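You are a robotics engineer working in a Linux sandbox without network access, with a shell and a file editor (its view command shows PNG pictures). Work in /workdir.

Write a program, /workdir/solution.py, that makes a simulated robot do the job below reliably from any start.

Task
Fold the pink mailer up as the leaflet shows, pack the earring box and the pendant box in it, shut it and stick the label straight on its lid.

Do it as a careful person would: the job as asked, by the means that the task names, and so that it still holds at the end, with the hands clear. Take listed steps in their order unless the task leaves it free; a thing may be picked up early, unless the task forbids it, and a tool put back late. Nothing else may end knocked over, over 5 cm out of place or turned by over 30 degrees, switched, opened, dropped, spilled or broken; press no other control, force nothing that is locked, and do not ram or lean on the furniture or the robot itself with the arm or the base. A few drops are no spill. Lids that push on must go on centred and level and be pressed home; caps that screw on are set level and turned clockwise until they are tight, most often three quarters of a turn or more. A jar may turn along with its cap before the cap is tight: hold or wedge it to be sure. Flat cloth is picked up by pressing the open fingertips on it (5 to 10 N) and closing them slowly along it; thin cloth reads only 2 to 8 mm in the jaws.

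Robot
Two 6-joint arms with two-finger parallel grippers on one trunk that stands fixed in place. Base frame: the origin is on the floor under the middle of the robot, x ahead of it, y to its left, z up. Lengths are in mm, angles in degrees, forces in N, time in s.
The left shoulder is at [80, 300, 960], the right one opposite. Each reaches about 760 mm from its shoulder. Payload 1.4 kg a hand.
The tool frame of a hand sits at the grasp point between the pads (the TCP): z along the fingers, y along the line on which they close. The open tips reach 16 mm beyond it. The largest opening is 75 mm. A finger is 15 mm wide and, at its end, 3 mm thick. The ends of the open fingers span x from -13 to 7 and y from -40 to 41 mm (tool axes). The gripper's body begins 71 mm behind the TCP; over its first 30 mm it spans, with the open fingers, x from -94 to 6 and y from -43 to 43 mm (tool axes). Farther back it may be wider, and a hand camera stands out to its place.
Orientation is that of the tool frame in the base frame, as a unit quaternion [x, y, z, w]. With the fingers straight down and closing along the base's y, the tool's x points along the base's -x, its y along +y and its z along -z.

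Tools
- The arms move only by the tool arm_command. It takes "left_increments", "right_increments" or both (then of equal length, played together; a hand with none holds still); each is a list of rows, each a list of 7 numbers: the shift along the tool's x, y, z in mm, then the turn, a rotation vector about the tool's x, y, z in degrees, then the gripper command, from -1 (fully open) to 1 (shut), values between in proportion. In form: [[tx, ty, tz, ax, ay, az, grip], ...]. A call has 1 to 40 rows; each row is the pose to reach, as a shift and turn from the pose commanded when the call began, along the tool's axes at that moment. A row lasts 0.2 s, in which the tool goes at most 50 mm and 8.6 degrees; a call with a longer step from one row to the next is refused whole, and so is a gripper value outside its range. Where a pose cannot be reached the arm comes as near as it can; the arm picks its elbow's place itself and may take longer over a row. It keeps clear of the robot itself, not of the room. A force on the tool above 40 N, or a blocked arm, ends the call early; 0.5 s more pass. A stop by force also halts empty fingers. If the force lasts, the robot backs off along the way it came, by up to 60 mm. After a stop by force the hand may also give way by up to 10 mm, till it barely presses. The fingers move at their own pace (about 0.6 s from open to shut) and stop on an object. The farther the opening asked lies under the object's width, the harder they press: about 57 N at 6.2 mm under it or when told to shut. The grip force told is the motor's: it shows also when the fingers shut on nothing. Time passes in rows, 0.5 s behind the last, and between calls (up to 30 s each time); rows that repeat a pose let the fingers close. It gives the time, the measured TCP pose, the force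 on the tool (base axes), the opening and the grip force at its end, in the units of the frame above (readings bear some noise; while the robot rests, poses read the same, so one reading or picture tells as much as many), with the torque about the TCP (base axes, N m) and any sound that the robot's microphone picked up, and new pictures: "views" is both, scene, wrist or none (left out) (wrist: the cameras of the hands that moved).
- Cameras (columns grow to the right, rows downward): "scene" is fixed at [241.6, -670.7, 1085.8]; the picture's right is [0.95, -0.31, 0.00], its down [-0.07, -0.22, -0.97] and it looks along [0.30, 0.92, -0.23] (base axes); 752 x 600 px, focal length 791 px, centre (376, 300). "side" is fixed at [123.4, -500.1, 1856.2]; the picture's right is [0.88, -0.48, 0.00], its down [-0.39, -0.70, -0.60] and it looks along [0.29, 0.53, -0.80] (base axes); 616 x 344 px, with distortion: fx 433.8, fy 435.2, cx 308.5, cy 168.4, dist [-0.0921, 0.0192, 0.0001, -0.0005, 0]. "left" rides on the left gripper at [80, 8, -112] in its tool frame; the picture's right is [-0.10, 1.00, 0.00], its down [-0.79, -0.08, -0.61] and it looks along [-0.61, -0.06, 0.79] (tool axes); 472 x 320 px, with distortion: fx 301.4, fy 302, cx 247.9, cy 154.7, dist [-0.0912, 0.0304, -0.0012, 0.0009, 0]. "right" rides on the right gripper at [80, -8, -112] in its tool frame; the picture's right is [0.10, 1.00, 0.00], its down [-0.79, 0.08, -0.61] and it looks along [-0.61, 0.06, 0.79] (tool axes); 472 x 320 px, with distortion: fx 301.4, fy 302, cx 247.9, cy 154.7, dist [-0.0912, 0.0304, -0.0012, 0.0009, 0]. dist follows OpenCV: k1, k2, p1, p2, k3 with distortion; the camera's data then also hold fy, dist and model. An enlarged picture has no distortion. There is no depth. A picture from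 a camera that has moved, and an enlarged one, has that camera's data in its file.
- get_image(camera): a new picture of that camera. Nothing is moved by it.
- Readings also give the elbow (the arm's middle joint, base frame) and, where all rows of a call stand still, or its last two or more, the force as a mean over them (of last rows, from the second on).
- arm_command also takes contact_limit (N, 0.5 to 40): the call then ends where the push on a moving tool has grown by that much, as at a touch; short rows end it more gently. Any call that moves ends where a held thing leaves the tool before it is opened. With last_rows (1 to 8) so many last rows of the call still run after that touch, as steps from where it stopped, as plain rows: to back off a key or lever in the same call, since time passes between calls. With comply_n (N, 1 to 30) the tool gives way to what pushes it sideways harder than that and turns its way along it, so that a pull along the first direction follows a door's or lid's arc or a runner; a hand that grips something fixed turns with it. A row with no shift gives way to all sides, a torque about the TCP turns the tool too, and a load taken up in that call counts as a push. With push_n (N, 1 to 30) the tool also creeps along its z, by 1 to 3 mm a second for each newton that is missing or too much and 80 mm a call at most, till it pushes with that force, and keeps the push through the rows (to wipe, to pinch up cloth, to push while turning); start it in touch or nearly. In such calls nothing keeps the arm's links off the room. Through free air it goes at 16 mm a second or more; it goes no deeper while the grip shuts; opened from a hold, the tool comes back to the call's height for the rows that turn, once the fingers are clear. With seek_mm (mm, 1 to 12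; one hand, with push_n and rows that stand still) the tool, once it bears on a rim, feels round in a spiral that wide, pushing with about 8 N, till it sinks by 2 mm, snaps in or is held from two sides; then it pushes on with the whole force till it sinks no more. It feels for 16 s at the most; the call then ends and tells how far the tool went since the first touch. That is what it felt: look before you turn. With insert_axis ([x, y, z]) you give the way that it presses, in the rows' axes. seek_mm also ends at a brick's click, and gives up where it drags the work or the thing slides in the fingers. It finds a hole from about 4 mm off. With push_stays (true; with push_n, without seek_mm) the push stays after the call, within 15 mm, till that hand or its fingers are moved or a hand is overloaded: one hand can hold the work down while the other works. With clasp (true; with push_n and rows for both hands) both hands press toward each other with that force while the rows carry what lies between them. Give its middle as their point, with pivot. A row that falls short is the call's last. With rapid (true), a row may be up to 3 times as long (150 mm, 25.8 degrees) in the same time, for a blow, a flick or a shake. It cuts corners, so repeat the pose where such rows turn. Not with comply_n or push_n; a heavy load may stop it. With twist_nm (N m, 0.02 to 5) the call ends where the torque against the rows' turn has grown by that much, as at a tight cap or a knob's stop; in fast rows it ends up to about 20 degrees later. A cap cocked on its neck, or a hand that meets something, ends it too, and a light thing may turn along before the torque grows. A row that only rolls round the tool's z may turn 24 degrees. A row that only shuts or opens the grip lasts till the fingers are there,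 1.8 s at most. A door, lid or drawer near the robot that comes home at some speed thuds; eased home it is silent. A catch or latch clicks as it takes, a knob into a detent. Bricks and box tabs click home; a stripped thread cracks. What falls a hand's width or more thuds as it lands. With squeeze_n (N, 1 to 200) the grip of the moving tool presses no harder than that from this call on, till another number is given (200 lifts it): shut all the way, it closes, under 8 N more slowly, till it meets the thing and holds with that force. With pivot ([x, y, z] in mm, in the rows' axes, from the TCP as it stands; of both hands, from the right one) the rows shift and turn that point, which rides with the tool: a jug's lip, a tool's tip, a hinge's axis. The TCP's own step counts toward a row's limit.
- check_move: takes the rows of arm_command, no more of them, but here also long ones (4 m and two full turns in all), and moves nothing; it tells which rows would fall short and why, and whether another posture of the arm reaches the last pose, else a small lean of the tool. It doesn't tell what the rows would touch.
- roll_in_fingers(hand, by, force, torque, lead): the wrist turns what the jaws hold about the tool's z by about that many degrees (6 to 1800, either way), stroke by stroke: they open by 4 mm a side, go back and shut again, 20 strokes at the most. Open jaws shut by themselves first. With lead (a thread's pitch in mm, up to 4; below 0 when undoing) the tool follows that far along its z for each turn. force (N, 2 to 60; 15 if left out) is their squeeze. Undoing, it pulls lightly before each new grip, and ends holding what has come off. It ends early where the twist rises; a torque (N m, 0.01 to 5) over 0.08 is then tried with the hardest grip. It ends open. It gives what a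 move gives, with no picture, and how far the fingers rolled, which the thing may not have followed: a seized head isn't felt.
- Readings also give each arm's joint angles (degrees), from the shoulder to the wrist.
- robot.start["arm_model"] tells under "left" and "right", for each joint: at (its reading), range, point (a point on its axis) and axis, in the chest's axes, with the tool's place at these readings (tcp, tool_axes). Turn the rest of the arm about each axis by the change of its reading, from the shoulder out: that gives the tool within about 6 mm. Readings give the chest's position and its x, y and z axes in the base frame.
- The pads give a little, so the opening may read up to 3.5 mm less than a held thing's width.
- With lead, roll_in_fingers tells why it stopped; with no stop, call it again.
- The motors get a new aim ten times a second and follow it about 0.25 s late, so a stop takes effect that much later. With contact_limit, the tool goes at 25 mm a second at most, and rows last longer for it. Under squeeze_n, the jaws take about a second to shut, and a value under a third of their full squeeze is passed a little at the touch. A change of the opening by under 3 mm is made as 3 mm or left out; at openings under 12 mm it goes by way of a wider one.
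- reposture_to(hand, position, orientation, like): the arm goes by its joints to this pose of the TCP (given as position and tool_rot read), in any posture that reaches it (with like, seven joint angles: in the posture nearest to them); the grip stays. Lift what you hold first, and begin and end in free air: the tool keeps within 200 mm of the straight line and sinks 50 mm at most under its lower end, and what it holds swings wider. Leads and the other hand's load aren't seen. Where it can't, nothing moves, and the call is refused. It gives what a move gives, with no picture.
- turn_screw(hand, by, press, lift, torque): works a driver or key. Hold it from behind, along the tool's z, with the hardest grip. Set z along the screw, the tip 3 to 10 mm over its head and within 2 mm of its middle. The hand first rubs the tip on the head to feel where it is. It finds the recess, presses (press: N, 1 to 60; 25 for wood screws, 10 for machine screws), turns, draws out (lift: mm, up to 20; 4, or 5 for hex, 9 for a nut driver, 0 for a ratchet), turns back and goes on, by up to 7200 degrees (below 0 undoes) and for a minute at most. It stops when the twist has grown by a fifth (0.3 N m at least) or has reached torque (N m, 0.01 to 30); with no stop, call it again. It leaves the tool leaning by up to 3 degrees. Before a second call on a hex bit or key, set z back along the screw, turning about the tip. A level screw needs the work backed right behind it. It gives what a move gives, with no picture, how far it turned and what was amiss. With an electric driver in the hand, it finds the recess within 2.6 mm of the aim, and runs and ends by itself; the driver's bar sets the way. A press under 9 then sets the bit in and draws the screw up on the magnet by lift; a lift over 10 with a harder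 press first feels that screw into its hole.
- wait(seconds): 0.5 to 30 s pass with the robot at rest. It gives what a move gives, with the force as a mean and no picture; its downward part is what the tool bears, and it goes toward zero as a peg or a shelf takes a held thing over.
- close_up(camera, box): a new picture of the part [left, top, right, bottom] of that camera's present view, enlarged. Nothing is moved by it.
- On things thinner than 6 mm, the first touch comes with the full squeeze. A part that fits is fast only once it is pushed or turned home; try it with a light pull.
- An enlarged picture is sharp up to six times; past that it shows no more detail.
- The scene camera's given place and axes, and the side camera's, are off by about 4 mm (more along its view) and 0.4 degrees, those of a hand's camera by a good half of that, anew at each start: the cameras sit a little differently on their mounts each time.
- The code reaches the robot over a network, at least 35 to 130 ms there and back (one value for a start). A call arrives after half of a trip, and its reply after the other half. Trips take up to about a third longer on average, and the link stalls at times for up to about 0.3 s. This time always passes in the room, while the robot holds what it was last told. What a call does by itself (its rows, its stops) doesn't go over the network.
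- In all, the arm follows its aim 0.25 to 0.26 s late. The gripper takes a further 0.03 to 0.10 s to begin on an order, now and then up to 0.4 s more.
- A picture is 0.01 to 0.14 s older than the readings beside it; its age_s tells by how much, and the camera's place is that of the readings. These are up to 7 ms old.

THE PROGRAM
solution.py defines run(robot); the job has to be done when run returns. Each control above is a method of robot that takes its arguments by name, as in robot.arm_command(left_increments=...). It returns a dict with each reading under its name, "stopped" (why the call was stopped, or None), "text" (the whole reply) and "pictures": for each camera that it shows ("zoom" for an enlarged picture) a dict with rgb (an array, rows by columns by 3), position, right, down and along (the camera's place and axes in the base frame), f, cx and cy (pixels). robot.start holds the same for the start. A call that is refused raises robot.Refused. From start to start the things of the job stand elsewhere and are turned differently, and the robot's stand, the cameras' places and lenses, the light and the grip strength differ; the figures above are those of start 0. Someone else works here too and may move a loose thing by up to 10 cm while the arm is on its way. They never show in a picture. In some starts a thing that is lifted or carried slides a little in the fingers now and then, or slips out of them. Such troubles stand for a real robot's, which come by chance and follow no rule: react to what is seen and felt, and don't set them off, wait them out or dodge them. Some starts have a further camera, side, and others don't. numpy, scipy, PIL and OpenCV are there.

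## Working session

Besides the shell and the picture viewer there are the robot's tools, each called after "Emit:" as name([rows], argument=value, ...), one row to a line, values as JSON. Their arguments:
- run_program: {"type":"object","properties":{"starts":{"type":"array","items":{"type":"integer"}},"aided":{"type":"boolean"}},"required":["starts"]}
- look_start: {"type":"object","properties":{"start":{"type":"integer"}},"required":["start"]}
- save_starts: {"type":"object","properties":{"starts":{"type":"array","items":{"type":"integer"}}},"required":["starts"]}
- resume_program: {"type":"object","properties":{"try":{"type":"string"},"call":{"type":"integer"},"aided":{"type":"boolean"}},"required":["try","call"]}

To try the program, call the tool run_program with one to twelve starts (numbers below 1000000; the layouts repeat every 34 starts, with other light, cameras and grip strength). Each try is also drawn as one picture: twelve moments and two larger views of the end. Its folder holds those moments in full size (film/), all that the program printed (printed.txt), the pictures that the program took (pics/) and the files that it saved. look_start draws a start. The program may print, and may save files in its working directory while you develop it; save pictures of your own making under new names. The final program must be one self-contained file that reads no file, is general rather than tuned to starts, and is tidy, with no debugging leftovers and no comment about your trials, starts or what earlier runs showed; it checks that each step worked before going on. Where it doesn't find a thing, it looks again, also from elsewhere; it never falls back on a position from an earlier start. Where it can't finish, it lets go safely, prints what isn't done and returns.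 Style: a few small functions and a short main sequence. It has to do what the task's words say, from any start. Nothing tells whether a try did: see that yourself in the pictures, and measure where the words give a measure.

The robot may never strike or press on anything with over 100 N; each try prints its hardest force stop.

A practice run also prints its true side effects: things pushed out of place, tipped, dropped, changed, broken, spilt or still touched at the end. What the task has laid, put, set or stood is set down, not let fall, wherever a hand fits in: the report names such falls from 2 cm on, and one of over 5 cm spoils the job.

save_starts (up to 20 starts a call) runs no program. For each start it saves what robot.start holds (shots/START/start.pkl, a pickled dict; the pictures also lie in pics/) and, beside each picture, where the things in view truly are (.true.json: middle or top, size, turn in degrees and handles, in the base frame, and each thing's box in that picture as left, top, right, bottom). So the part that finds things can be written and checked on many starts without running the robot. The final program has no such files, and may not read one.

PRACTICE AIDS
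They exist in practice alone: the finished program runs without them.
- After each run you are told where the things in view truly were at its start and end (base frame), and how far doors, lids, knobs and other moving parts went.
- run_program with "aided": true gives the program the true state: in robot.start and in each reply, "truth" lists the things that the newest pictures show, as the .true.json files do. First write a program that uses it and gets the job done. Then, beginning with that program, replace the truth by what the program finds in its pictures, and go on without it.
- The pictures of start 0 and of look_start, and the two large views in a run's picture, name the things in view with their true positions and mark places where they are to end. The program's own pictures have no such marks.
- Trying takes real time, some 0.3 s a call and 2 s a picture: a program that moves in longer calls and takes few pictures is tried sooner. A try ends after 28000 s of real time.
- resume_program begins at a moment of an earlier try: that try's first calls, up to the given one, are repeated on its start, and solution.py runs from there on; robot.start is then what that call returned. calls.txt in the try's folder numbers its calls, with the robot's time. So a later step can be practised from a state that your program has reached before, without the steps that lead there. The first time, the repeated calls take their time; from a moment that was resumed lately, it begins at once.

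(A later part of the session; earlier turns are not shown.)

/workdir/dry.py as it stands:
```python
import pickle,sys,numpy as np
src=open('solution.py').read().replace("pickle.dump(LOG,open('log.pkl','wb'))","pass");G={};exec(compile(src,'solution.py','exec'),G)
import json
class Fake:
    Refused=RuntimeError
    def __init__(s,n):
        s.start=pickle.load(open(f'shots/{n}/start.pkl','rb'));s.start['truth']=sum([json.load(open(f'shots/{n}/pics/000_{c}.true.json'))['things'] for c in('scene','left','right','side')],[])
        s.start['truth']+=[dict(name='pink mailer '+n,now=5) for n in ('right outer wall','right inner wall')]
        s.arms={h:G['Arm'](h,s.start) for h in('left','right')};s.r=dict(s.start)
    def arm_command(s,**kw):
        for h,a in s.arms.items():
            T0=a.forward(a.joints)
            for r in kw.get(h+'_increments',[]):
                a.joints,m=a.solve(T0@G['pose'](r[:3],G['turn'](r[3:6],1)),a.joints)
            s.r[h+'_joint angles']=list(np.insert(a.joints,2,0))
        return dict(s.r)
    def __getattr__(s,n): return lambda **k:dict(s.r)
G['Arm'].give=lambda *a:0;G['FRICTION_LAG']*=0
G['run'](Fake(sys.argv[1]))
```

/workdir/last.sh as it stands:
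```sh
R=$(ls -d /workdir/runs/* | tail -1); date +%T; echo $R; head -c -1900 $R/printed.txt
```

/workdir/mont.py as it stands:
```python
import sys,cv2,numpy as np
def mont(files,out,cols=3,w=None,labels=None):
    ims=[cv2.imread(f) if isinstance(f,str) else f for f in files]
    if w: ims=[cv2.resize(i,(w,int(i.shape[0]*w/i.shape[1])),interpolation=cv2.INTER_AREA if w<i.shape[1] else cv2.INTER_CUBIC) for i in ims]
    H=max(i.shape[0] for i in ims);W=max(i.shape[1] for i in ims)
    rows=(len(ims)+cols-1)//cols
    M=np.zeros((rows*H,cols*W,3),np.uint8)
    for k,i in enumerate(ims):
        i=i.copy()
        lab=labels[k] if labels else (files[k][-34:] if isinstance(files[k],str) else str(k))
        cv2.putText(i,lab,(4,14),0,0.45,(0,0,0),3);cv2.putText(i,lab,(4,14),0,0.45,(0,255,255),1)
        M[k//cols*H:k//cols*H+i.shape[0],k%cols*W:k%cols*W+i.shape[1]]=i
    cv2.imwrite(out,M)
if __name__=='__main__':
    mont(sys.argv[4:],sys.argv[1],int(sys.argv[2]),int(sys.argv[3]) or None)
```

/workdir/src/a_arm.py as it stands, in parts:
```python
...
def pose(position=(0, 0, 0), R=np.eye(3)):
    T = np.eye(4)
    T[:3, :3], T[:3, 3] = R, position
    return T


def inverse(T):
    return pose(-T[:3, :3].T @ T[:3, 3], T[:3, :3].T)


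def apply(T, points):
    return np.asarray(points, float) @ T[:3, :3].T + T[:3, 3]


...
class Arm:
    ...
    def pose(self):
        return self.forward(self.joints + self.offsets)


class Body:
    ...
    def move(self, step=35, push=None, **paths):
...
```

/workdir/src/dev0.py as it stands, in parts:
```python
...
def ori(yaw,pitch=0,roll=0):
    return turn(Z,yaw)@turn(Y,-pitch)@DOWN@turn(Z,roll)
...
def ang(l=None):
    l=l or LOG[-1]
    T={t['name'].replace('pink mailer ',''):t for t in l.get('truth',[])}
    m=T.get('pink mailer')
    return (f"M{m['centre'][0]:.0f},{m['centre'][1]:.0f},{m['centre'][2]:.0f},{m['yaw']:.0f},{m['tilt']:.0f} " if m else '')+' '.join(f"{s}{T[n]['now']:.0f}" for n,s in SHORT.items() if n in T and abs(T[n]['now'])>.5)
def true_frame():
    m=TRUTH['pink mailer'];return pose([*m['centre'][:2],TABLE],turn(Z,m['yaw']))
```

Emit:
run_program(starts=[9], aided=true)

```text
start 9: the program ran to its end; ended at 79 s after 39 calls; force stops 0; side effects: mailer is still touched; picture: runs/014_start9/film.png
truly, at the start (base frame, mm): pink mailer middle [398.0, 17.0, 741.0], turned -76.0 degrees; earring box middle [448.0, 272.0, 749.0], turned 8.0 degrees; pink mailer inside top [402.0, 18.0, 742.0], turned -76.0 degrees; pendant box middle [369.0, 354.0, 749.0], turned 118.0 degrees; label middle [578.0, -217.0, 802.0], turned -81.0 degrees; black clay slug middle [435.0, -420.0, 747.0], turned -90.0 degrees; white clay slug middle [435.0, -485.0, 747.0], turned -90.0 degrees; pink mailer left inner wall middle [355.0, 183.0, 741.0], turned to -0.0 degrees (shut 90.0, open 0.0); pink mailer left front ear middle [297.0, 95.0, 741.0], turned to -0.0 degrees (shut 90.0, open 0.0); pink mailer left wall top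 middle [363.0, 154.0, 741.0], turned to -0.0 degrees (shut 90.0, open 0.0); pink mailer left outer wall middle [370.0, 124.0, 741.0], turned to -0.0 degrees (shut 90.0, open 0.0); purple clay slug middle [505.0, -425.0, 747.0], turned -90.0 degrees; pink clay slug middle [505.0, -490.0, 747.0], turned -90.0 degrees; pink mailer left back ear middle [449.0, 134.0, 741.0], turned to 0.0 degrees (shut 90.0, open 0.0); pink mailer front wall middle [321.0, -3.0, 741.0], turned to 0.0 degrees (shut 90.0, open 0.0); daisy clay bead middle [435.0, 370.0, 748.0], turned -90.0 degrees
truly, at the end (base frame, mm): pink mailer middle [399.0, 16.0, 741.0], turned -75.0 degrees; earring box middle [448.0, 272.0, 749.0], turned 8.0 degrees; pink mailer inside top [403.0, 17.0, 742.0], turned -75.0 degrees; pendant box middle [369.0, 354.0, 749.0], turned 118.0 degrees; label middle [520.0, -232.0, 750.0], turned -77.0 degrees; pink mailer left outer wall middle [372.0, 123.0, 741.0], turned to 0.0 degrees (shut 90.0, open 0.0); pink mailer left wall top middle [364.0, 153.0, 741.0], turned to -0.0 degrees (shut 90.0, open 0.0); pink mailer left front ear middle [298.0, 94.0, 741.0], turned to 0.1 degrees (shut 90.0, open 0.0); pink mailer right inner wall middle [443.0, -150.0, 741.0], turned to 0.2 degrees (shut 90.0, open 0.0); pink mailer left back ear middle [450.0, 133.0, 741.0], turned to 0.0 degrees (shut 90.0, open 0.0); pink mailer left inner wall middle [356.0, 183.0, 741.0], turned to -0.0 degrees (shut 90.0, open 0.0); pink mailer right wall top middle [435.0, -121.0, 741.0], turned to 0.2 degrees (shut 90.0, open 0.0); pink mailer front wall middle [322.0, -4.0, 741.0], turned to 0.0 degrees (shut 90.0, open 0.0); pink mailer back wall middle [477.0, 36.0, 741.0],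 turned to 0.0 degrees (shut 90.0, open 0.0); label stand middle [580.0, -217.0, 771.0], turned -81.0 degrees; pink mailer right outer wall middle [427.0, -90.0, 741.0], turned to -0.0 degrees (shut 90.0, open 0.0)
truly, parts that move: pink mailer left inner wall turns from 90 (shut) to 0 (open) degrees: -0 at the start, -0 to -0 on the way, -0 at the end; pink mailer left front ear turns from 90 (shut) to 0 (open) degrees: -0 at the start, -0 to 0.1 on the way, 0.1 at the end; pink mailer left wall top turns from 90 (shut) to 0 (open) degrees: -0 at the start, -0 to -0 on the way, -0 at the end; pink mailer left outer wall turns from 90 (shut) to 0 (open) degrees: -0 at the start, -0 to -0 on the way, 0 at the end; pink mailer left back ear turns from 90 (shut) to 0 (open) degrees: 0 at the start, 0 to 0 on the way, 0 at the end; pink mailer front wall turns from 90 (shut) to 0 (open) degrees: 0 at the start, 0 to 0 on the way, 0 at the end; pink mailer right inner wall turns from 90 (shut) to 0 (open) degrees: -0 at the start, -0.2 to 0.2 on the way, 0.2 at the end; pink mailer back wall turns from 90 (shut) to 0 (open) degrees: -0 at the start, -0 to -0 on the way, 0 at the end
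[208.16  22.2   -1.6 ] [210.04 -30.42   4.45] [1.36 3.37 5.3 ] M398,17,741,-75,0 
[200.45  22.89   0.15] [202.06 -29.73   6.28] [8.   4.39 1.6 ] M398,17,741,-75,0 
[199.48  22.86   0.3 ] [201.1  -29.75   6.48] [ 7.08 -1.77 -0.9 ] M398,17,741,-75,0 
[163.72  15.41  19.28] [167.19 -36.92  27.  ] [ 1.11  1.58 -3.4 ] M398,17,741,-75,0 
tilt [161.57  11.84  18.9 ] [164.79 -40.65  12.32] [ 0.85  5.05 -2.1 ] M398,17,741,-75,0 
swung [152.57   3.17  13.5 ] [125.17 -42.17  11.7 ] [ 1.7   3.08 -2.5 ] M399,17,741,-75,0 
off [207.59  14.91   4.6 ] [167.3  -19.05  10.29] [0.8  0.73 2.3 ] M399,17,741,-75,0 
both [173.09  40.64   6.95] [167.72 -11.85  11.91] [-1.89 -4.27  1.6 ] M399,17,741,-75,0 
rolled [170.44  -0.88   7.34] [170.44  -0.88   7.34] [-0.51 -0.39  3.  ] M399,17,741,-75,0 
in [129.9  -15.45   4.84] [129.9  -15.45   4.84] [ 4.75  3.35 -1.2 ] M399,17,741,-75,0 
[210.62  24.4   -1.28] [212.57 -28.26   4.44] [-1.21 -4.03  3.  ] M399,16,741,-75,0 
[200.9   23.1    0.21] [202.73 -29.54   6.09] [7.98 3.89 2.2 ] M399,16,741,-75,0 
[200.14  23.43   0.59] [201.79 -29.2    6.63] [ 7.57 -3.54 -0.2 ] M399,16,741,-75,0 
[163.84  14.62  19.28] [167.39 -37.67  27.12] [ 0.19  0.78 -2.7 ] M399,16,741,-75,0 
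tilt [162.62  12.18  19.24] [165.84 -40.32  12.71] [ 2.3   3.86 -1.9 ] M399,16,741,-75,0 
swung [152.9    5.92  13.45] [125.16 -39.19  11.21] [ 0.68  4.37 -2.6 ] M399,16,741,-75,0 
off [208.04  13.95   3.69] [167.8  -19.99   9.85] [ 0.99 -0.14  2.6 ] M399,16,741,-75,0 
both [174.75  39.1    5.89] [169.31 -13.36  11.09] [-2.25 -4.49  1.7 ] M399,16,741,-75,0 
rolled [171.17   0.54   6.45] [171.17   0.54   6.45] [0.07 0.7  2.1 ] M399,16,741,-75,0 
in [129.6 -15.8   4.6] [129.6 -15.8   4.6] [ 3.08  3.25 -1.8 ] M399,16,741,-75,0
```

```bash
cd /workdir; . last.sh; python3 mont.py v/a.jpg 3 500 $R/pics/*zoom.png
```

```text
04:39:27
/workdir/runs/014_start9[ WARN:0@0.006] global loadsave.cpp:275 findDecoder imread_('/workdir/runs/014_start9/pics/*zoom.png'): can't open/read file: check file path/integrity
Traceback (most recent call last):
  File "/workdir/mont.py", line 15, in <module>
    mont(sys.argv[4:],sys.argv[1],int(sys.argv[2]),int(sys.argv[3]) or None)
    ~~~~^^^^^^^^^^^^^^^^^^^^^^^^^^^^^^^^^^^^^^^^^^^^^^^^^^^^^^^^^^^^^^^^^^^^
  File "/workdir/mont.py", line 4, in mont
    if w: ims=[cv2.resize(i,(w,int(i.shape[0]*w/i.shape[1])),interpolation=cv2.INTER_AREA if w<i.shape[1] else cv2.INTER_CUBIC) for i in ims]
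                                   ^^^^^^^
AttributeError: 'NoneType' object has no attribute 'shape'
```

View /workdir/v/a.jpg

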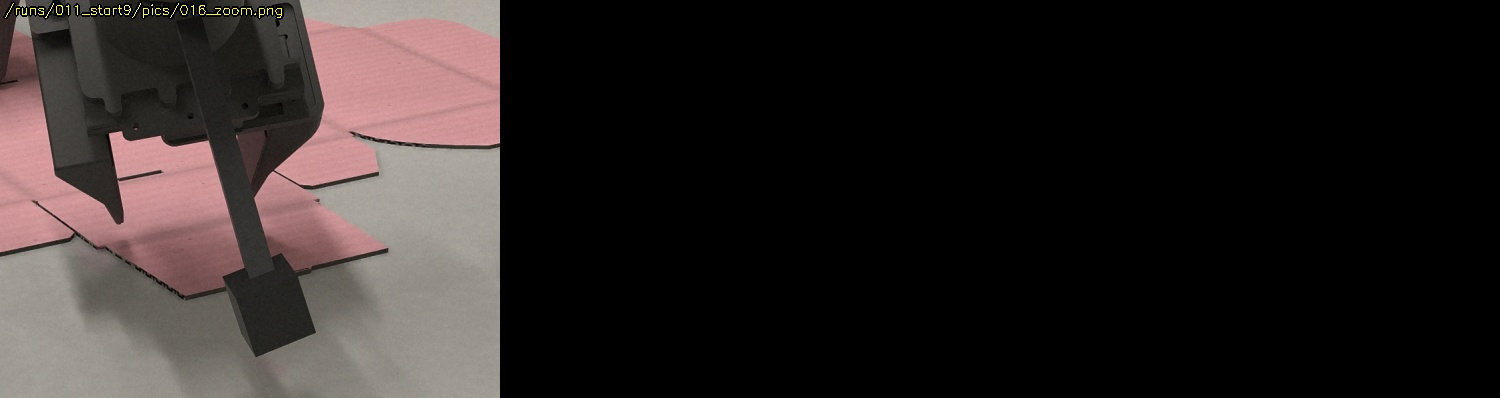

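```bash
cd /workdir; cat > e4.py <<'E'
def main(robot):
    b=Body(robot);A=b.arms['right'];L=b.arms['left']
    A.offsets=np.array([0.62,0.19,-0.3,0.36,1.87,-2.42]);L.offsets=np.array([1.22,-1.65,2.79,-3.69,1.26,-0.47])
    M=true_frame();I=inverse(M);Rm=M[:3,:3]
    def at(p,R,tip=(1,0,16)): return M@pose(np.array(p)-R@tip,R)
    L.opening=75
    RL=ori(20,20,-10);RL=ori(10,20,0);L.tip=(6.5,0,16)
    b.move(left=at([-65,0,80],RL),right=at([215,0,120],ori(170,30)))
    b.move(left=at([-65,0,10],RL));b.move(left=at([-65,0,2],RL),step=3,push=-Z*16)
    robot.get_image(camera='right');robot.get_image(camera='side')
    def st(): return '%.0f,%.1f[%s]'%(*apply(I@A.pose,tip)[::2],' '.join('%.1f'%TRUTH.get('right '+n,{'now':0})['now'] for n in('outer wall','wall top','inner wall')))
    V=-22
    for d,pi,ro in [(-10,64,90),(-10,68,90),(-10,60,70),(-10,60,45),(-40,60,90),(-40,62,75),(-40,66,100),(-70,55,90),(-90,20,90),(-90,50,85),(-90,30,10),(-60,45,15),(-10,52,8),(-90,45,35),(-50,55,45)]:
        M=true_frame();I=inverse(M);Rm=M[:3,:3]
        R=ori(180+d,pi,ro);A.tip=tip=np.array((6 if (R@X)[2]<.05 else -4.5,38.7,15.5));out=[]
        b.move(right=at([210,V,50],R,tip));b.move(right=at([210,V,8],R,tip))
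        for u,w,x,z in [(210,0,0,1.5),(202,0,6,1.5),(202,0,7,0),(200,12,7,1),(197,24,7,1)]:
            b.move(right=at([u,V,w],R,tip),step=3,push=Rm@[-x,0,-z])
            if z!=1.5: out.append(st())
            if apply(I@A.pose,tip)[0]<185: break
        else:
            b.move(right=at([201,V,3],R,tip),step=3,push=Rm@[-5,0,0])
            b.move(right=at([208,V,3],R,tip),step=3);out.append('| '+st())
            for u,w,x,z in [(208,0,0,1.5),(185,0,3,0.5)]:
                b.move(right=at([u,V,w],R,tip),step=3,push=Rm@[-x,0,-z])
            out.append(st())
        print(d,pi,ro,*out)
        b.move(right=at([212,V,max(5,apply(I@A.pose,tip)[2])],R,tip),step=8)
        b.move(right=[at([212,V,20],R,tip),at([185,V,20],R,tip),at([185,V,-2],R,tip),at([185,V,20],R,tip)])
    print(ang())
E
cat src/a_arm.py src/dev0.py e4.py > solution.py; python3 dry.py 9 | grep unre
```

```text
(no output)
```

Emit:
run_program(starts=[9], aided=true)

```text
start 9: the program ran to its end; ended at 597 s after 187 calls; force stops 55, the hardest at 58 N; side effects: none; picture: runs/015_start9/film.png
truly, at the start (base frame, mm): pink mailer middle [398.0, 17.0, 741.0], turned -76.0 degrees; earring box middle [448.0, 272.0, 749.0], turned 8.0 degrees; pink mailer inside top [402.0, 18.0, 742.0], turned -76.0 degrees; pendant box middle [369.0, 354.0, 749.0], turned 118.0 degrees; label middle [578.0, -217.0, 802.0], turned -81.0 degrees; black clay slug middle [435.0, -420.0, 747.0], turned -90.0 degrees; white clay slug middle [435.0, -485.0, 747.0], turned -90.0 degrees; pink mailer left inner wall middle [355.0, 183.0, 741.0], turned to -0.0 degrees (shut 90.0, open 0.0); pink mailer left front ear middle [297.0, 95.0, 741.0], turned to -0.0 degrees (shut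 90.0, open 0.0); pink mailer left wall top middle [363.0, 154.0, 741.0], turned to -0.0 degrees (shut 90.0, open 0.0); pink mailer left outer wall middle [370.0, 124.0, 741.0], turned to -0.0 degrees (shut 90.0, open 0.0); purple clay slug middle [505.0, -425.0, 747.0], turned -90.0 degrees; pink clay slug middle [505.0, -490.0, 747.0], turned -90.0 degrees; pink mailer left back ear middle [449.0, 134.0, 741.0], turned to 0.0 degrees (shut 90.0, open 0.0); pink mailer front wall middle [321.0, -3.0, 741.0], turned to 0.0 degrees (shut 90.0, open 0.0); daisy clay bead middle [435.0, 370.0, 748.0], turned -90.0 degrees
truly, at the end (base frame, mm): pink mailer middle [397.0, 35.0, 741.0], turned -79.0 degrees; earring box middle [448.0, 272.0, 749.0], turned 8.0 degrees; pink mailer inside top [401.0, 36.0, 742.0], turned -79.0 degrees; pendant box middle [369.0, 354.0, 749.0], turned 118.0 degrees; label middle [568.0, -220.0, 802.0], turned -99.0 degrees; pink mailer left outer wall middle [377.0, 143.0, 741.0], turned to 0.0 degrees (shut 90.0, open 0.0); pink mailer right inner wall middle [430.0, -134.0, 741.0], turned to -0.0 degrees (shut 90.0, open 0.0); pink mailer left front ear middle [301.0, 119.0, 741.0], turned to 0.2 degrees (shut 90.0, open 0.0); pink mailer left wall top middle [371.0, 174.0, 741.0], turned to -0.0 degrees (shut 90.0, open 0.0); pink mailer front wall middle [319.0, 20.0, 741.0], turned to 0.0 degrees (shut 90.0, open 0.0); pink mailer left back ear middle [455.0, 149.0, 741.0], turned to 0.2 degrees (shut 90.0, open 0.0); pink mailer back wall middle [476.0, 50.0, 741.0], turned to -0.0 degrees (shut 90.0, open 0.0); pink mailer right wall top middle [424.0, -104.0, 741.0], turned to -0.0 degrees (shut 90.0, open 0.0); pink mailer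 left inner wall middle [365.0, 204.0, 741.0], turned to -0.0 degrees (shut 90.0, open 0.0); pink mailer right outer wall middle [418.0, -73.0, 741.0], turned to 0.0 degrees (shut 90.0, open 0.0); pink mailer right front ear middle [340.0, -79.0, 741.0], turned to 0.0 degrees (shut 90.0, open 0.0)
truly, parts that move: pink mailer left inner wall turns from 90 (shut) to 0 (open) degrees: -0 at the start, -0 to -0 on the way, -0 at the end; pink mailer left front ear turns from 90 (shut) to 0 (open) degrees: -0 at the start, -0 to 0.2 on the way, 0.2 at the end; pink mailer left wall top turns from 90 (shut) to 0 (open) degrees: -0 at the start, -0 to -0 on the way, -0 at the end; pink mailer left outer wall turns from 90 (shut) to 0 (open) degrees: -0 at the start, -0 to 0.2 on the way, 0 at the end; pink mailer left back ear turns from 90 (shut) to 0 (open) degrees: 0 at the start, 0 to 0.3 on the way, 0.2 at the end; pink mailer front wall turns from 90 (shut) to 0 (open) degrees: 0 at the start, 0 to 0 on the way, 0 at the end; pink mailer right inner wall turns from 90 (shut) to 0 (open) degrees: -0 at the start, -0 to -0 on the way, -0 at the end; pink mailer back wall turns from 90 (shut) to 0 (open) degrees: -0 at the start, -0 to -0 on the way, -0 at the end
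205,29.4[0.0 -0.0 -0.0] 205,28.4[0.0 -0.0 -0.0] | 206,28.8[0.0 -0.0 -0.0] 206,26.8[0.0 -0.0 -0.0]
STOPPED 174 stopped in row 5 (right hand): the force on the tool passed its limit at 45 N (the readings are from after the stop); the commanded pose is now the measured one
STOPPED 175 stopped in row 6 (right hand): the force on the tool passed its limit at 45 N (the readings are from after the stop); the commanded pose is now the measured one
STOPPED 176 stopped in row 4 (right hand): the force on the tool passed its limit at 54 N (the readings are from after the stop); the commanded pose is now the measured one
STOPPED 177 stopped in row 7 (right hand): the force on the tool passed its limit at 45 N (the readings are from after the stop); the commanded pose is now the measured one
STOPPED 178 stopped in row 7 (right hand): the force on the tool passed its limit at 44 N (the readings are from after the stop); the commanded pose is now the measured one
STOPPED 179 stopped in row 7 (right hand): the force on the tool passed its limit at 45 N (the readings are from after the stop); the commanded pose is now the measured one
STOPPED 180 stopped in row 8 (right hand): the force on the tool passed its limit at 45 N (the readings are from after the stop); the commanded pose is now the measured one
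STOPPED 181 stopped in row 9 (right hand): the force on the tool passed its limit at 45 N (the readings are from after the stop); the commanded pose is now the measured one
STOPPED 182 stopped in row 8 (right hand): the force on the tool passed its limit at 45 N (the readings are from after the stop); the commanded pose is now the measured one
STOPPED 183 stopped in row 9 (right hand): the force on the tool passed its limit at 44 N (the readings are from after the stop); the commanded pose is now the measured one
STOPPED 184 stopped in row 10 (right hand): the force on the tool passed its limit at 44 N (the readings are from after the stop); the commanded pose is now the measured one
STOPPED 185 stopped in row 9 (right hand): the force on the tool passed its limit at 47 N (the readings are from after the stop); the commanded pose is now the measured one
-50 55 45 216,54.8[0.0 -0.0 -0.0] 213,55.7[0.0 -0.0 -0.0] 212,55.6[0.0 -0.0 -0.0] | 214,58.2[0.0 -0.0 -0.0] 217,60.5[0.0 -0.0 -0.0]
STOPPED 187 stopped in row 12 (right hand): the force on the tool passed its limit at 45 N (the readings are from after the stop); the commanded pose is now the measured one
M397,35,741,-79,0
```

```bash
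cd /workdir && ls && cat src/a_arm.py && cat src/dev0.py && cat e4.py
```

```text
cal0.py
cal1.py
cal2.py
dry.py
e1.py
e2.py
e3.py
e4.py
geo0.py
hand.py
last.sh
mont.py
pics
rect.py
runs
shots
solution.py
src
start0
summ.py
v
import time
import cv2
import numpy as np
from scipy import ndimage
from scipy.optimize import least_squares
from scipy.spatial.transform import Rotation

HANDS = ('left', 'right')
TABLE = 740.0
X, Y, Z = np.eye(3)
JOINTS = [0, 1, 3, 4, 5, 6]
STIFFNESS = np.array([80, 80, 80, 10, 10, 10.0])
FRICTION_LAG = np.array([0.25, 1.1, 0.75, 0.9, 0.7, 0.75])


def unit(v):
    v = np.asarray(v, float)
    return v / np.linalg.norm(v, axis=-1, keepdims=True)


def turn(axis, degrees):
    return cv2.Rodrigues(np.asarray(axis, float) * np.radians(degrees))[0]


def turn_of(R):
    return Rotation.from_matrix(R[:3, :3]).as_rotvec(degrees=True)


def pose(position=(0, 0, 0), R=np.eye(3)):
    T = np.eye(4)
    T[:3, :3], T[:3, 3] = R, position
    return T


def inverse(T):
    return pose(-T[:3, :3].T @ T[:3, 3], T[:3, :3].T)


def apply(T, points):
    return np.asarray(points, float) @ T[:3, :3].T + T[:3, 3]


def shifted(T, shift):
    return pose(T[:3, 3] + shift, T[:3, :3])


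def between(A, B, t):
    return pose(A[:3, 3] * (1 - t) + B[:3, 3] * t, A[:3, :3] @ turn(turn_of(inverse(A) @ B), t))


def apart(A, B):
    return np.linalg.norm(A[:3, 3] - B[:3, 3]), np.linalg.norm(turn_of(inverse(A) @ B))


class Arm:
    def __init__(self, name, start):
        model, chest = start['arm_model'][name], np.array(start['chest position'])
        self.name = name
        self.zero = np.array(model['at'])[JOINTS]
        self.points = np.array(model['point'])[JOINTS] + chest
        self.axes = unit(np.array(model['axis'])[JOINTS])
        self.low, self.high = np.array(model['range'])[JOINTS].T
        self.tool = pose(np.array(model['tcp']) + chest, Rotation.from_matrix(np.transpose(model['tool_axes'])).as_matrix())
        self.offsets = np.zeros(6)
        self.read(start)
        self.aim = self.joints.copy()
        self.way = np.zeros(6)
        self.push = np.zeros(3)
        self.tip = np.array([1, 0, 16.0])
        self.opening = min(75.0, self.width)

    def read(self, reply):
        self.joints = np.array(reply[self.name + '_joint angles'])[JOINTS]
        self.width = reply[self.name + '_width']
        self.force = np.array(reply[self.name + '_wrist_force'])

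    def chain(self, joints):
        R, t, points, axes = np.eye(3), np.zeros(3), np.empty((6, 3)), np.empty((6, 3))
        for i, angle in enumerate(joints - self.zero):
            points[i], axes[i] = R @ self.points[i] + t, R @ self.axes[i]
            R = R @ turn(self.axes[i], angle)
            t = points[i] - R @ self.points[i]
        return pose(t, R) @ self.tool, points, axes

    def forward(self, joints):
        return self.chain(joints)[0]

    def jacobian(self, joints):
        T, points, axes = self.chain(joints)
        return T, np.radians(np.hstack([np.cross(axes, T[:3, 3] - points), np.degrees(axes)])).T

    def solve(self, target, joints):
        weight = np.array([1, 1, 1, 3, 3, 3.0])
        for _ in range(30):
            T, J = self.jacobian(joints)
            error = weight * np.r_[target[:3, 3] - T[:3, 3], turn_of(target[:3, :3] @ T[:3, :3].T)]
            if error @ error < 0.005:
                break
            J = J * weight[:, None]
            step = np.linalg.solve(J.T @ J + 0.02 * np.eye(6), J.T @ error)
            joints = np.clip(joints + step * min(1, 25 / abs(step).max()), self.low + self.offsets + 2, self.high + self.offsets - 2)
        return joints, np.linalg.norm(error)

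    def give(self, joints, force):
        T, points, axes = self.chain(joints)
        return np.degrees(np.cross(axes, apply(T, self.tip) - points) @ force / 1000 / STIFFNESS)

    @property
    def pose(self):
        return self.forward(self.joints + self.offsets)


class Body:
    def __init__(self, robot):
        self.robot = robot
        self.arms = {hand: Arm(hand, robot.start) for hand in HANDS}

    def heard(self, reply):
        for arm in self.arms.values():
            arm.read(reply)
        self.reply = reply

    def short_rows(self, aims):
        rows = {hand: [self.arms[hand].aim] for hand in aims}
        for k in range(max(map(len, aims.values()))):
            ends = {hand: (rows[hand][-1], aim[min(k, len(aim) - 1)]) for hand, aim in aims.items()}
            size = max(max(np.divide(apart(*map(self.arms[hand].forward, ends[hand])), (44, 7.6))) for hand in aims)
            for hand in aims:
                rows[hand] += list(np.linspace(*ends[hand], int(size) + 2)[1:])
        return {hand: rows[hand][1:] for hand in aims}

    def send(self, aims, **options):
        aims = self.short_rows(aims)
        for first in range(0, max(map(len, aims.values())), 40):
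            rows = {}
            for hand, joints in aims.items():
                arm = self.arms[hand]
                part = joints[first:first + 40]
                steps = [inverse(arm.forward(arm.aim)) @ arm.forward(q) for q in part]
                rows[hand + '_increments'] = [np.r_[T[:3, 3], turn_of(T), 1 - arm.opening / 37.5].tolist() for T in steps]
                arm.aim = part[-1]
            self.heard(self.robot.arm_command(**rows, **options))
            if self.reply['stopped']:
                for hand in aims:
                    self.arms[hand].aim = self.arms[hand].joints.copy()
                return False
        return True

    def move(self, step=35, push=None, **paths):
        paths = {hand: list(np.reshape(path, (-1, 4, 4))) for hand, path in paths.items()}
        now = {hand: self.arms[hand].pose for hand in paths}
        dense = {hand: [] for hand in paths}
        for k in range(max(map(len, paths.values()))):
            goal = {hand: path[min(k, len(path) - 1)] for hand, path in paths.items()}
            length, angle = np.max([apart(now[hand], goal[hand]) for hand in paths], axis=0)
            if step > 10:
                count = int(max(0.9 * np.sqrt(length), 1.5 * length / step, angle / 4.5)) + 1
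                shares = 0.5 - 0.5 * np.cos(np.linspace(0, np.pi, count + 1)[1:])
            else:
                shares = np.linspace(0, 1, int(max(length / step, angle / 4.5)) + 2)[1:]
            for hand in paths:
                dense[hand] += [between(now[hand], goal[hand], share) for share in shares]
            now = goal
        aims = {}
        for hand, poses in dense.items():
            arm = self.arms[hand]
            joints, aims[hand] = arm.joints + arm.offsets, []
            pushes = np.linspace(arm.push, np.zeros(3) if push is None else push, len(poses) + 1)[1:]
            for T, arm.push in zip(poses, pushes):
                new, miss = arm.solve(T, joints)
                if miss > 2 and T is poses[-1]:
                    print('unreachable', hand, T[:3, 3], new, miss)
                arm.way = np.clip(arm.way + (new - joints) / 0.1, -1, 1)
                joints = new
                aims[hand].append(joints - arm.offsets + FRICTION_LAG * arm.way + arm.give(joints, arm.push))
            arm.goal = joints - arm.offsets
        return self.send(aims)

    def settle(self, hand, tolerance=1.0, tries=3):
        arm = self.arms[hand]
        for _ in range(tries):
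            error = arm.goal - arm.joints
            if apart(arm.forward(arm.goal), arm.forward(arm.joints))[0] < tolerance:
                break
            off = abs(error) > 0.08
            way = np.sign(error)
            lag = arm.aim - arm.joints
            aim = np.where(off, arm.goal + way * np.maximum(way * lag, 0.7 * FRICTION_LAG), arm.aim)
            arm.way = np.where(off, way, arm.way)
            self.send({hand: [aim]})
import pickle
np.set_printoptions(precision=2,suppress=True,linewidth=200)
LOG=[];TRUTH={}
class Spy:
    def __init__(s,r):
        s.r=r;s.start=r.start;s.Refused=r.Refused;s.n=0;s.note('start',{},r.start)
    def note(s,name,kw,r):
        for t in r.get('truth',[]): TRUTH[t['name'].replace('pink mailer ','')]=t
        LOG.append(dict(r,call=name,kw=kw,n=s.n))
        if r.get('stopped'): print('STOPPED',s.n,r['stopped'])
    def __getattr__(s,name):
        def f(**kw):
            r=getattr(s.r,name)(**kw);s.n+=1;s.note(name,kw,r);return r
        return f
DOWN=np.diag([-1.,1,-1])
def ori(yaw,pitch=0,roll=0):
    return turn(Z,yaw)@turn(Y,-pitch)@DOWN@turn(Z,roll)
def zoom(robot,cam,P,half):
    p=robot.start['pictures'][cam];d=np.array(P)-p['position'];z=d@p['along'];H,W=p['rgb'].shape[:2]
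    u,v=p['cx']+p['f']*d@p['right']/z,p['cy']+p['f']*d@p['down']/z;w=half*p['f']/z
    return robot.close_up(camera=cam,box=[int(max(0,u-w)),int(max(0,v-w*H/W)),int(min(W,u+w)),int(min(H,v+w*H/W))])
def run(robot):
    robot=Spy(robot)
    try: main(robot)
    finally: pickle.dump(LOG,open('log.pkl','wb'))
SHORT={'front wall':'F','back wall':'B','lid':'Lid','tuck flap':'Tk','left front ear':'lFE','right front ear':'rFE','left back ear':'lBE','right back ear':'rBE','left outer wall':'lO','left wall top':'lT','left inner wall':'lI','right outer wall':'rO','right wall top':'rT','right inner wall':'rI','left lid wing':'lW','right lid wing':'rW'}
def ang(l=None):
    l=l or LOG[-1]
    T={t['name'].replace('pink mailer ',''):t for t in l.get('truth',[])}
    m=T.get('pink mailer')
    return (f"M{m['centre'][0]:.0f},{m['centre'][1]:.0f},{m['centre'][2]:.0f},{m['yaw']:.0f},{m['tilt']:.0f} " if m else '')+' '.join(f"{s}{T[n]['now']:.0f}" for n,s in SHORT.items() if n in T and abs(T[n]['now'])>.5)
def true_frame():
    m=TRUTH['pink mailer'];return pose([*m['centre'][:2],TABLE],turn(Z,m['yaw']))
def main(robot):
    b=Body(robot);A=b.arms['right'];L=b.arms['left']
    A.offsets=np.array([0.62,0.19,-0.3,0.36,1.87,-2.42]);L.offsets=np.array([1.22,-1.65,2.79,-3.69,1.26,-0.47])
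    M=true_frame();I=inverse(M);Rm=M[:3,:3]
    def at(p,R,tip=(1,0,16)): return M@pose(np.array(p)-R@tip,R)
    L.opening=75
    RL=ori(20,20,-10);RL=ori(10,20,0);L.tip=(6.5,0,16)
    b.move(left=at([-65,0,80],RL),right=at([215,0,120],ori(170,30)))
    b.move(left=at([-65,0,10],RL));b.move(left=at([-65,0,2],RL),step=3,push=-Z*16)
    robot.get_image(camera='right');robot.get_image(camera='side')
    def st(): return '%.0f,%.1f[%s]'%(*apply(I@A.pose,tip)[::2],' '.join('%.1f'%TRUTH.get('right '+n,{'now':0})['now'] for n in('outer wall','wall top','inner wall')))
    V=-22
    for d,pi,ro in [(-10,64,90),(-10,68,90),(-10,60,70),(-10,60,45),(-40,60,90),(-40,62,75),(-40,66,100),(-70,55,90),(-90,20,90),(-90,50,85),(-90,30,10),(-60,45,15),(-10,52,8),(-90,45,35),(-50,55,45)]:
        M=true_frame();I=inverse(M);Rm=M[:3,:3]
        R=ori(180+d,pi,ro);A.tip=tip=np.array((6 if (R@X)[2]<.05 else -4.5,38.7,15.5));out=[]
        b.move(right=at([210,V,50],R,tip));b.move(right=at([210,V,8],R,tip))
        for u,w,x,z in [(210,0,0,1.5),(202,0,6,1.5),(202,0,7,0),(200,12,7,1),(197,24,7,1)]:
            b.move(right=at([u,V,w],R,tip),step=3,push=Rm@[-x,0,-z])
            if z!=1.5: out.append(st())
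            if apply(I@A.pose,tip)[0]<185: break
        else:
            b.move(right=at([201,V,3],R,tip),step=3,push=Rm@[-5,0,0])
            b.move(right=at([208,V,3],R,tip),step=3);out.append('| '+st())
            for u,w,x,z in [(208,0,0,1.5),(185,0,3,0.5)]:
                b.move(right=at([u,V,w],R,tip),step=3,push=Rm@[-x,0,-z])
            out.append(st())
        print(d,pi,ro,*out)
        b.move(right=at([212,V,max(5,apply(I@A.pose,tip)[2])],R,tip),step=8)
        b.move(right=[at([212,V,20],R,tip),at([185,V,20],R,tip),at([185,V,-2],R,tip),at([185,V,20],R,tip)])
    print(ang())
```

```bash
cd /workdir && ls runs runs/015_start9 && head -c 3000 runs/015_start9/printed.txt && head -30 runs/015_start9/calls.txt | cut -c1-300
```

```text
runs:
003_start0
004_start9
005_start9
006_start9
007_start9
008_start9
009_start9
010_start9
011_start9
012_start9
013_start9
014_start9
015_start9

runs/015_start9:
calls.txt
film
film.png
log.pkl
pics
printed.txt
solution.py
-10 64 90 219,69.4[-0.0 -0.0 -0.0] 216,70.3[-0.0 -0.0 -0.0] 214,70.3[-0.0 -0.0 -0.0] | 214,69.6[-0.0 -0.0 -0.0] 210,69.3[-0.0 -0.0 0.0]
-10 68 90 214,72.7[-0.0 -0.0 0.0] 205,72.9[-0.0 -0.0 -0.0] 201,72.0[-0.0 -0.0 -0.0] | 205,74.4[-0.0 -0.0 0.0] 197,73.0[-0.0 -0.0 0.0]
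-10 60 70 197,68.2[-0.0 -0.0 0.0] 196,68.7[-0.0 -0.0 0.0] 191,67.8[-0.0 -0.0 -0.0] | 197,67.8[-0.0 -0.0 0.0] 192,67.3[-0.0 -0.0 0.0]
-10 60 45 212,53.2[-0.0 -0.0 0.0] 208,53.6[-0.0 -0.0 0.0] 207,53.6[-0.0 -0.0 0.0] | 211,53.1[-0.0 -0.0 0.0] 206,53.0[-0.0 -0.0 0.0]
-40 60 90 225,67.7[-0.0 -0.0 0.0] 215,68.0[-0.0 -0.0 0.0] 213,68.0[-0.0 -0.0 0.0] | 218,68.9[-0.0 -0.0 0.0] 215,68.1[-0.0 -0.0 0.0]
STOPPED 70 stopped in row 13 (right hand): the force on the tool passed its limit at 40 N (the readings are from after the stop); the commanded pose is now the measured one
STOPPED 74 stopped in row 22 (right hand): the force on the tool passed its limit at 44 N (the readings are from after the stop); the commanded pose is now the measured one
STOPPED 81 stopped in row 23 (right hand): the force on the tool passed its limit at 42 N (the readings are from after the stop); the commanded pose is now the measured one
-40 62 75 207,67.2[0.0 -0.0 -0.0] 201,68.5[0.0 -0.0 -0.0] 196,69.5[0.0 -0.0 -0.0] | 199,70.1[0.0 -0.0 -0.0] 196,77.5[0.0 -0.0 -0.0]
STOPPED 83 stopped in row 13 (right hand): the force on the tool passed its limit at 40 N (the readings are from after the stop); the commanded pose is now the measured one
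STOPPED 86 stopped in row 26 (right hand): the force on the tool passed its limit at 42 N (the readings are from after the stop); the commanded pose is now the measured one
STOPPED 87 stopped in row 29 (right hand): the force on the tool passed its limit at 42 N (the readings are from after the stop); the commanded pose is now the measured one
STOPPED 88 stopped in row 30 (right hand): the force on the tool passed its limit at 42 N (the readings are from after the stop); the commanded pose is now the measured one
-40 66 100 235,83.9[0.0 -0.0 -0.0] 219,71.9[0.0 -0.0 -0.0] 213,72.0[0.0 -0.0 -0.0] | 211,73.9[0.0 -0.0 -0.0] 206,74.0[0.0 -0.0 -0.0]
STOPPED 96 stopped in row 15 (right hand): the force on the tool passed its limit at 40 N (the readings are from after the stop); the commanded pose is now the measured one
STOPPED 98 stopped in row 7 (right hand): the force on the tool passed its limit at 43 N (the readings are from after the stop); the commanded pose is now the measured one
STOPPED 99 stopped in row 18 (right hand): the force on the tool passed its limit at 41 N (the readings are from after the stop); the commanded pose is now the measured one
STOPPED 100 stopped in row 17 (right hand): the force on the tool passed its limit at 42 N (the readings are from after the stop); the commanded pose is now the measured one
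STOPPED 101 stopped in row 18 (right hand): the force on the tool passed its limit at 41 N (the readings are from after the stop); the commanded pose is now the meas1 5.0 s arm_command
2 7.3 s arm_command
3 8.4 s arm_command
4 8.5 s get_image
5 8.5 s get_image
6 13.3 s arm_command
7 15.5 s arm_command
8 20.9 s arm_command
9 26.4 s arm_command
10 31.8 s arm_command
11 36.6 s arm_command
12 40.5 s arm_command
13 45.9 s arm_command
14 51.1 s arm_command
15 56.5 s arm_command
16 62.0 s arm_command
17 63.7 s arm_command
18 68.7 s arm_command
19 70.2 s arm_command
20 72.4 s arm_command
21 78.0 s arm_command
22 83.5 s arm_command
23 89.2 s arm_command
24 94.2 s arm_command
25 98.3 s arm_command
26 103.8 s arm_command
27 109.4 s arm_command
28 115.2 s arm_command
29 121.0 s arm_command
30 122.7 s arm_command
```

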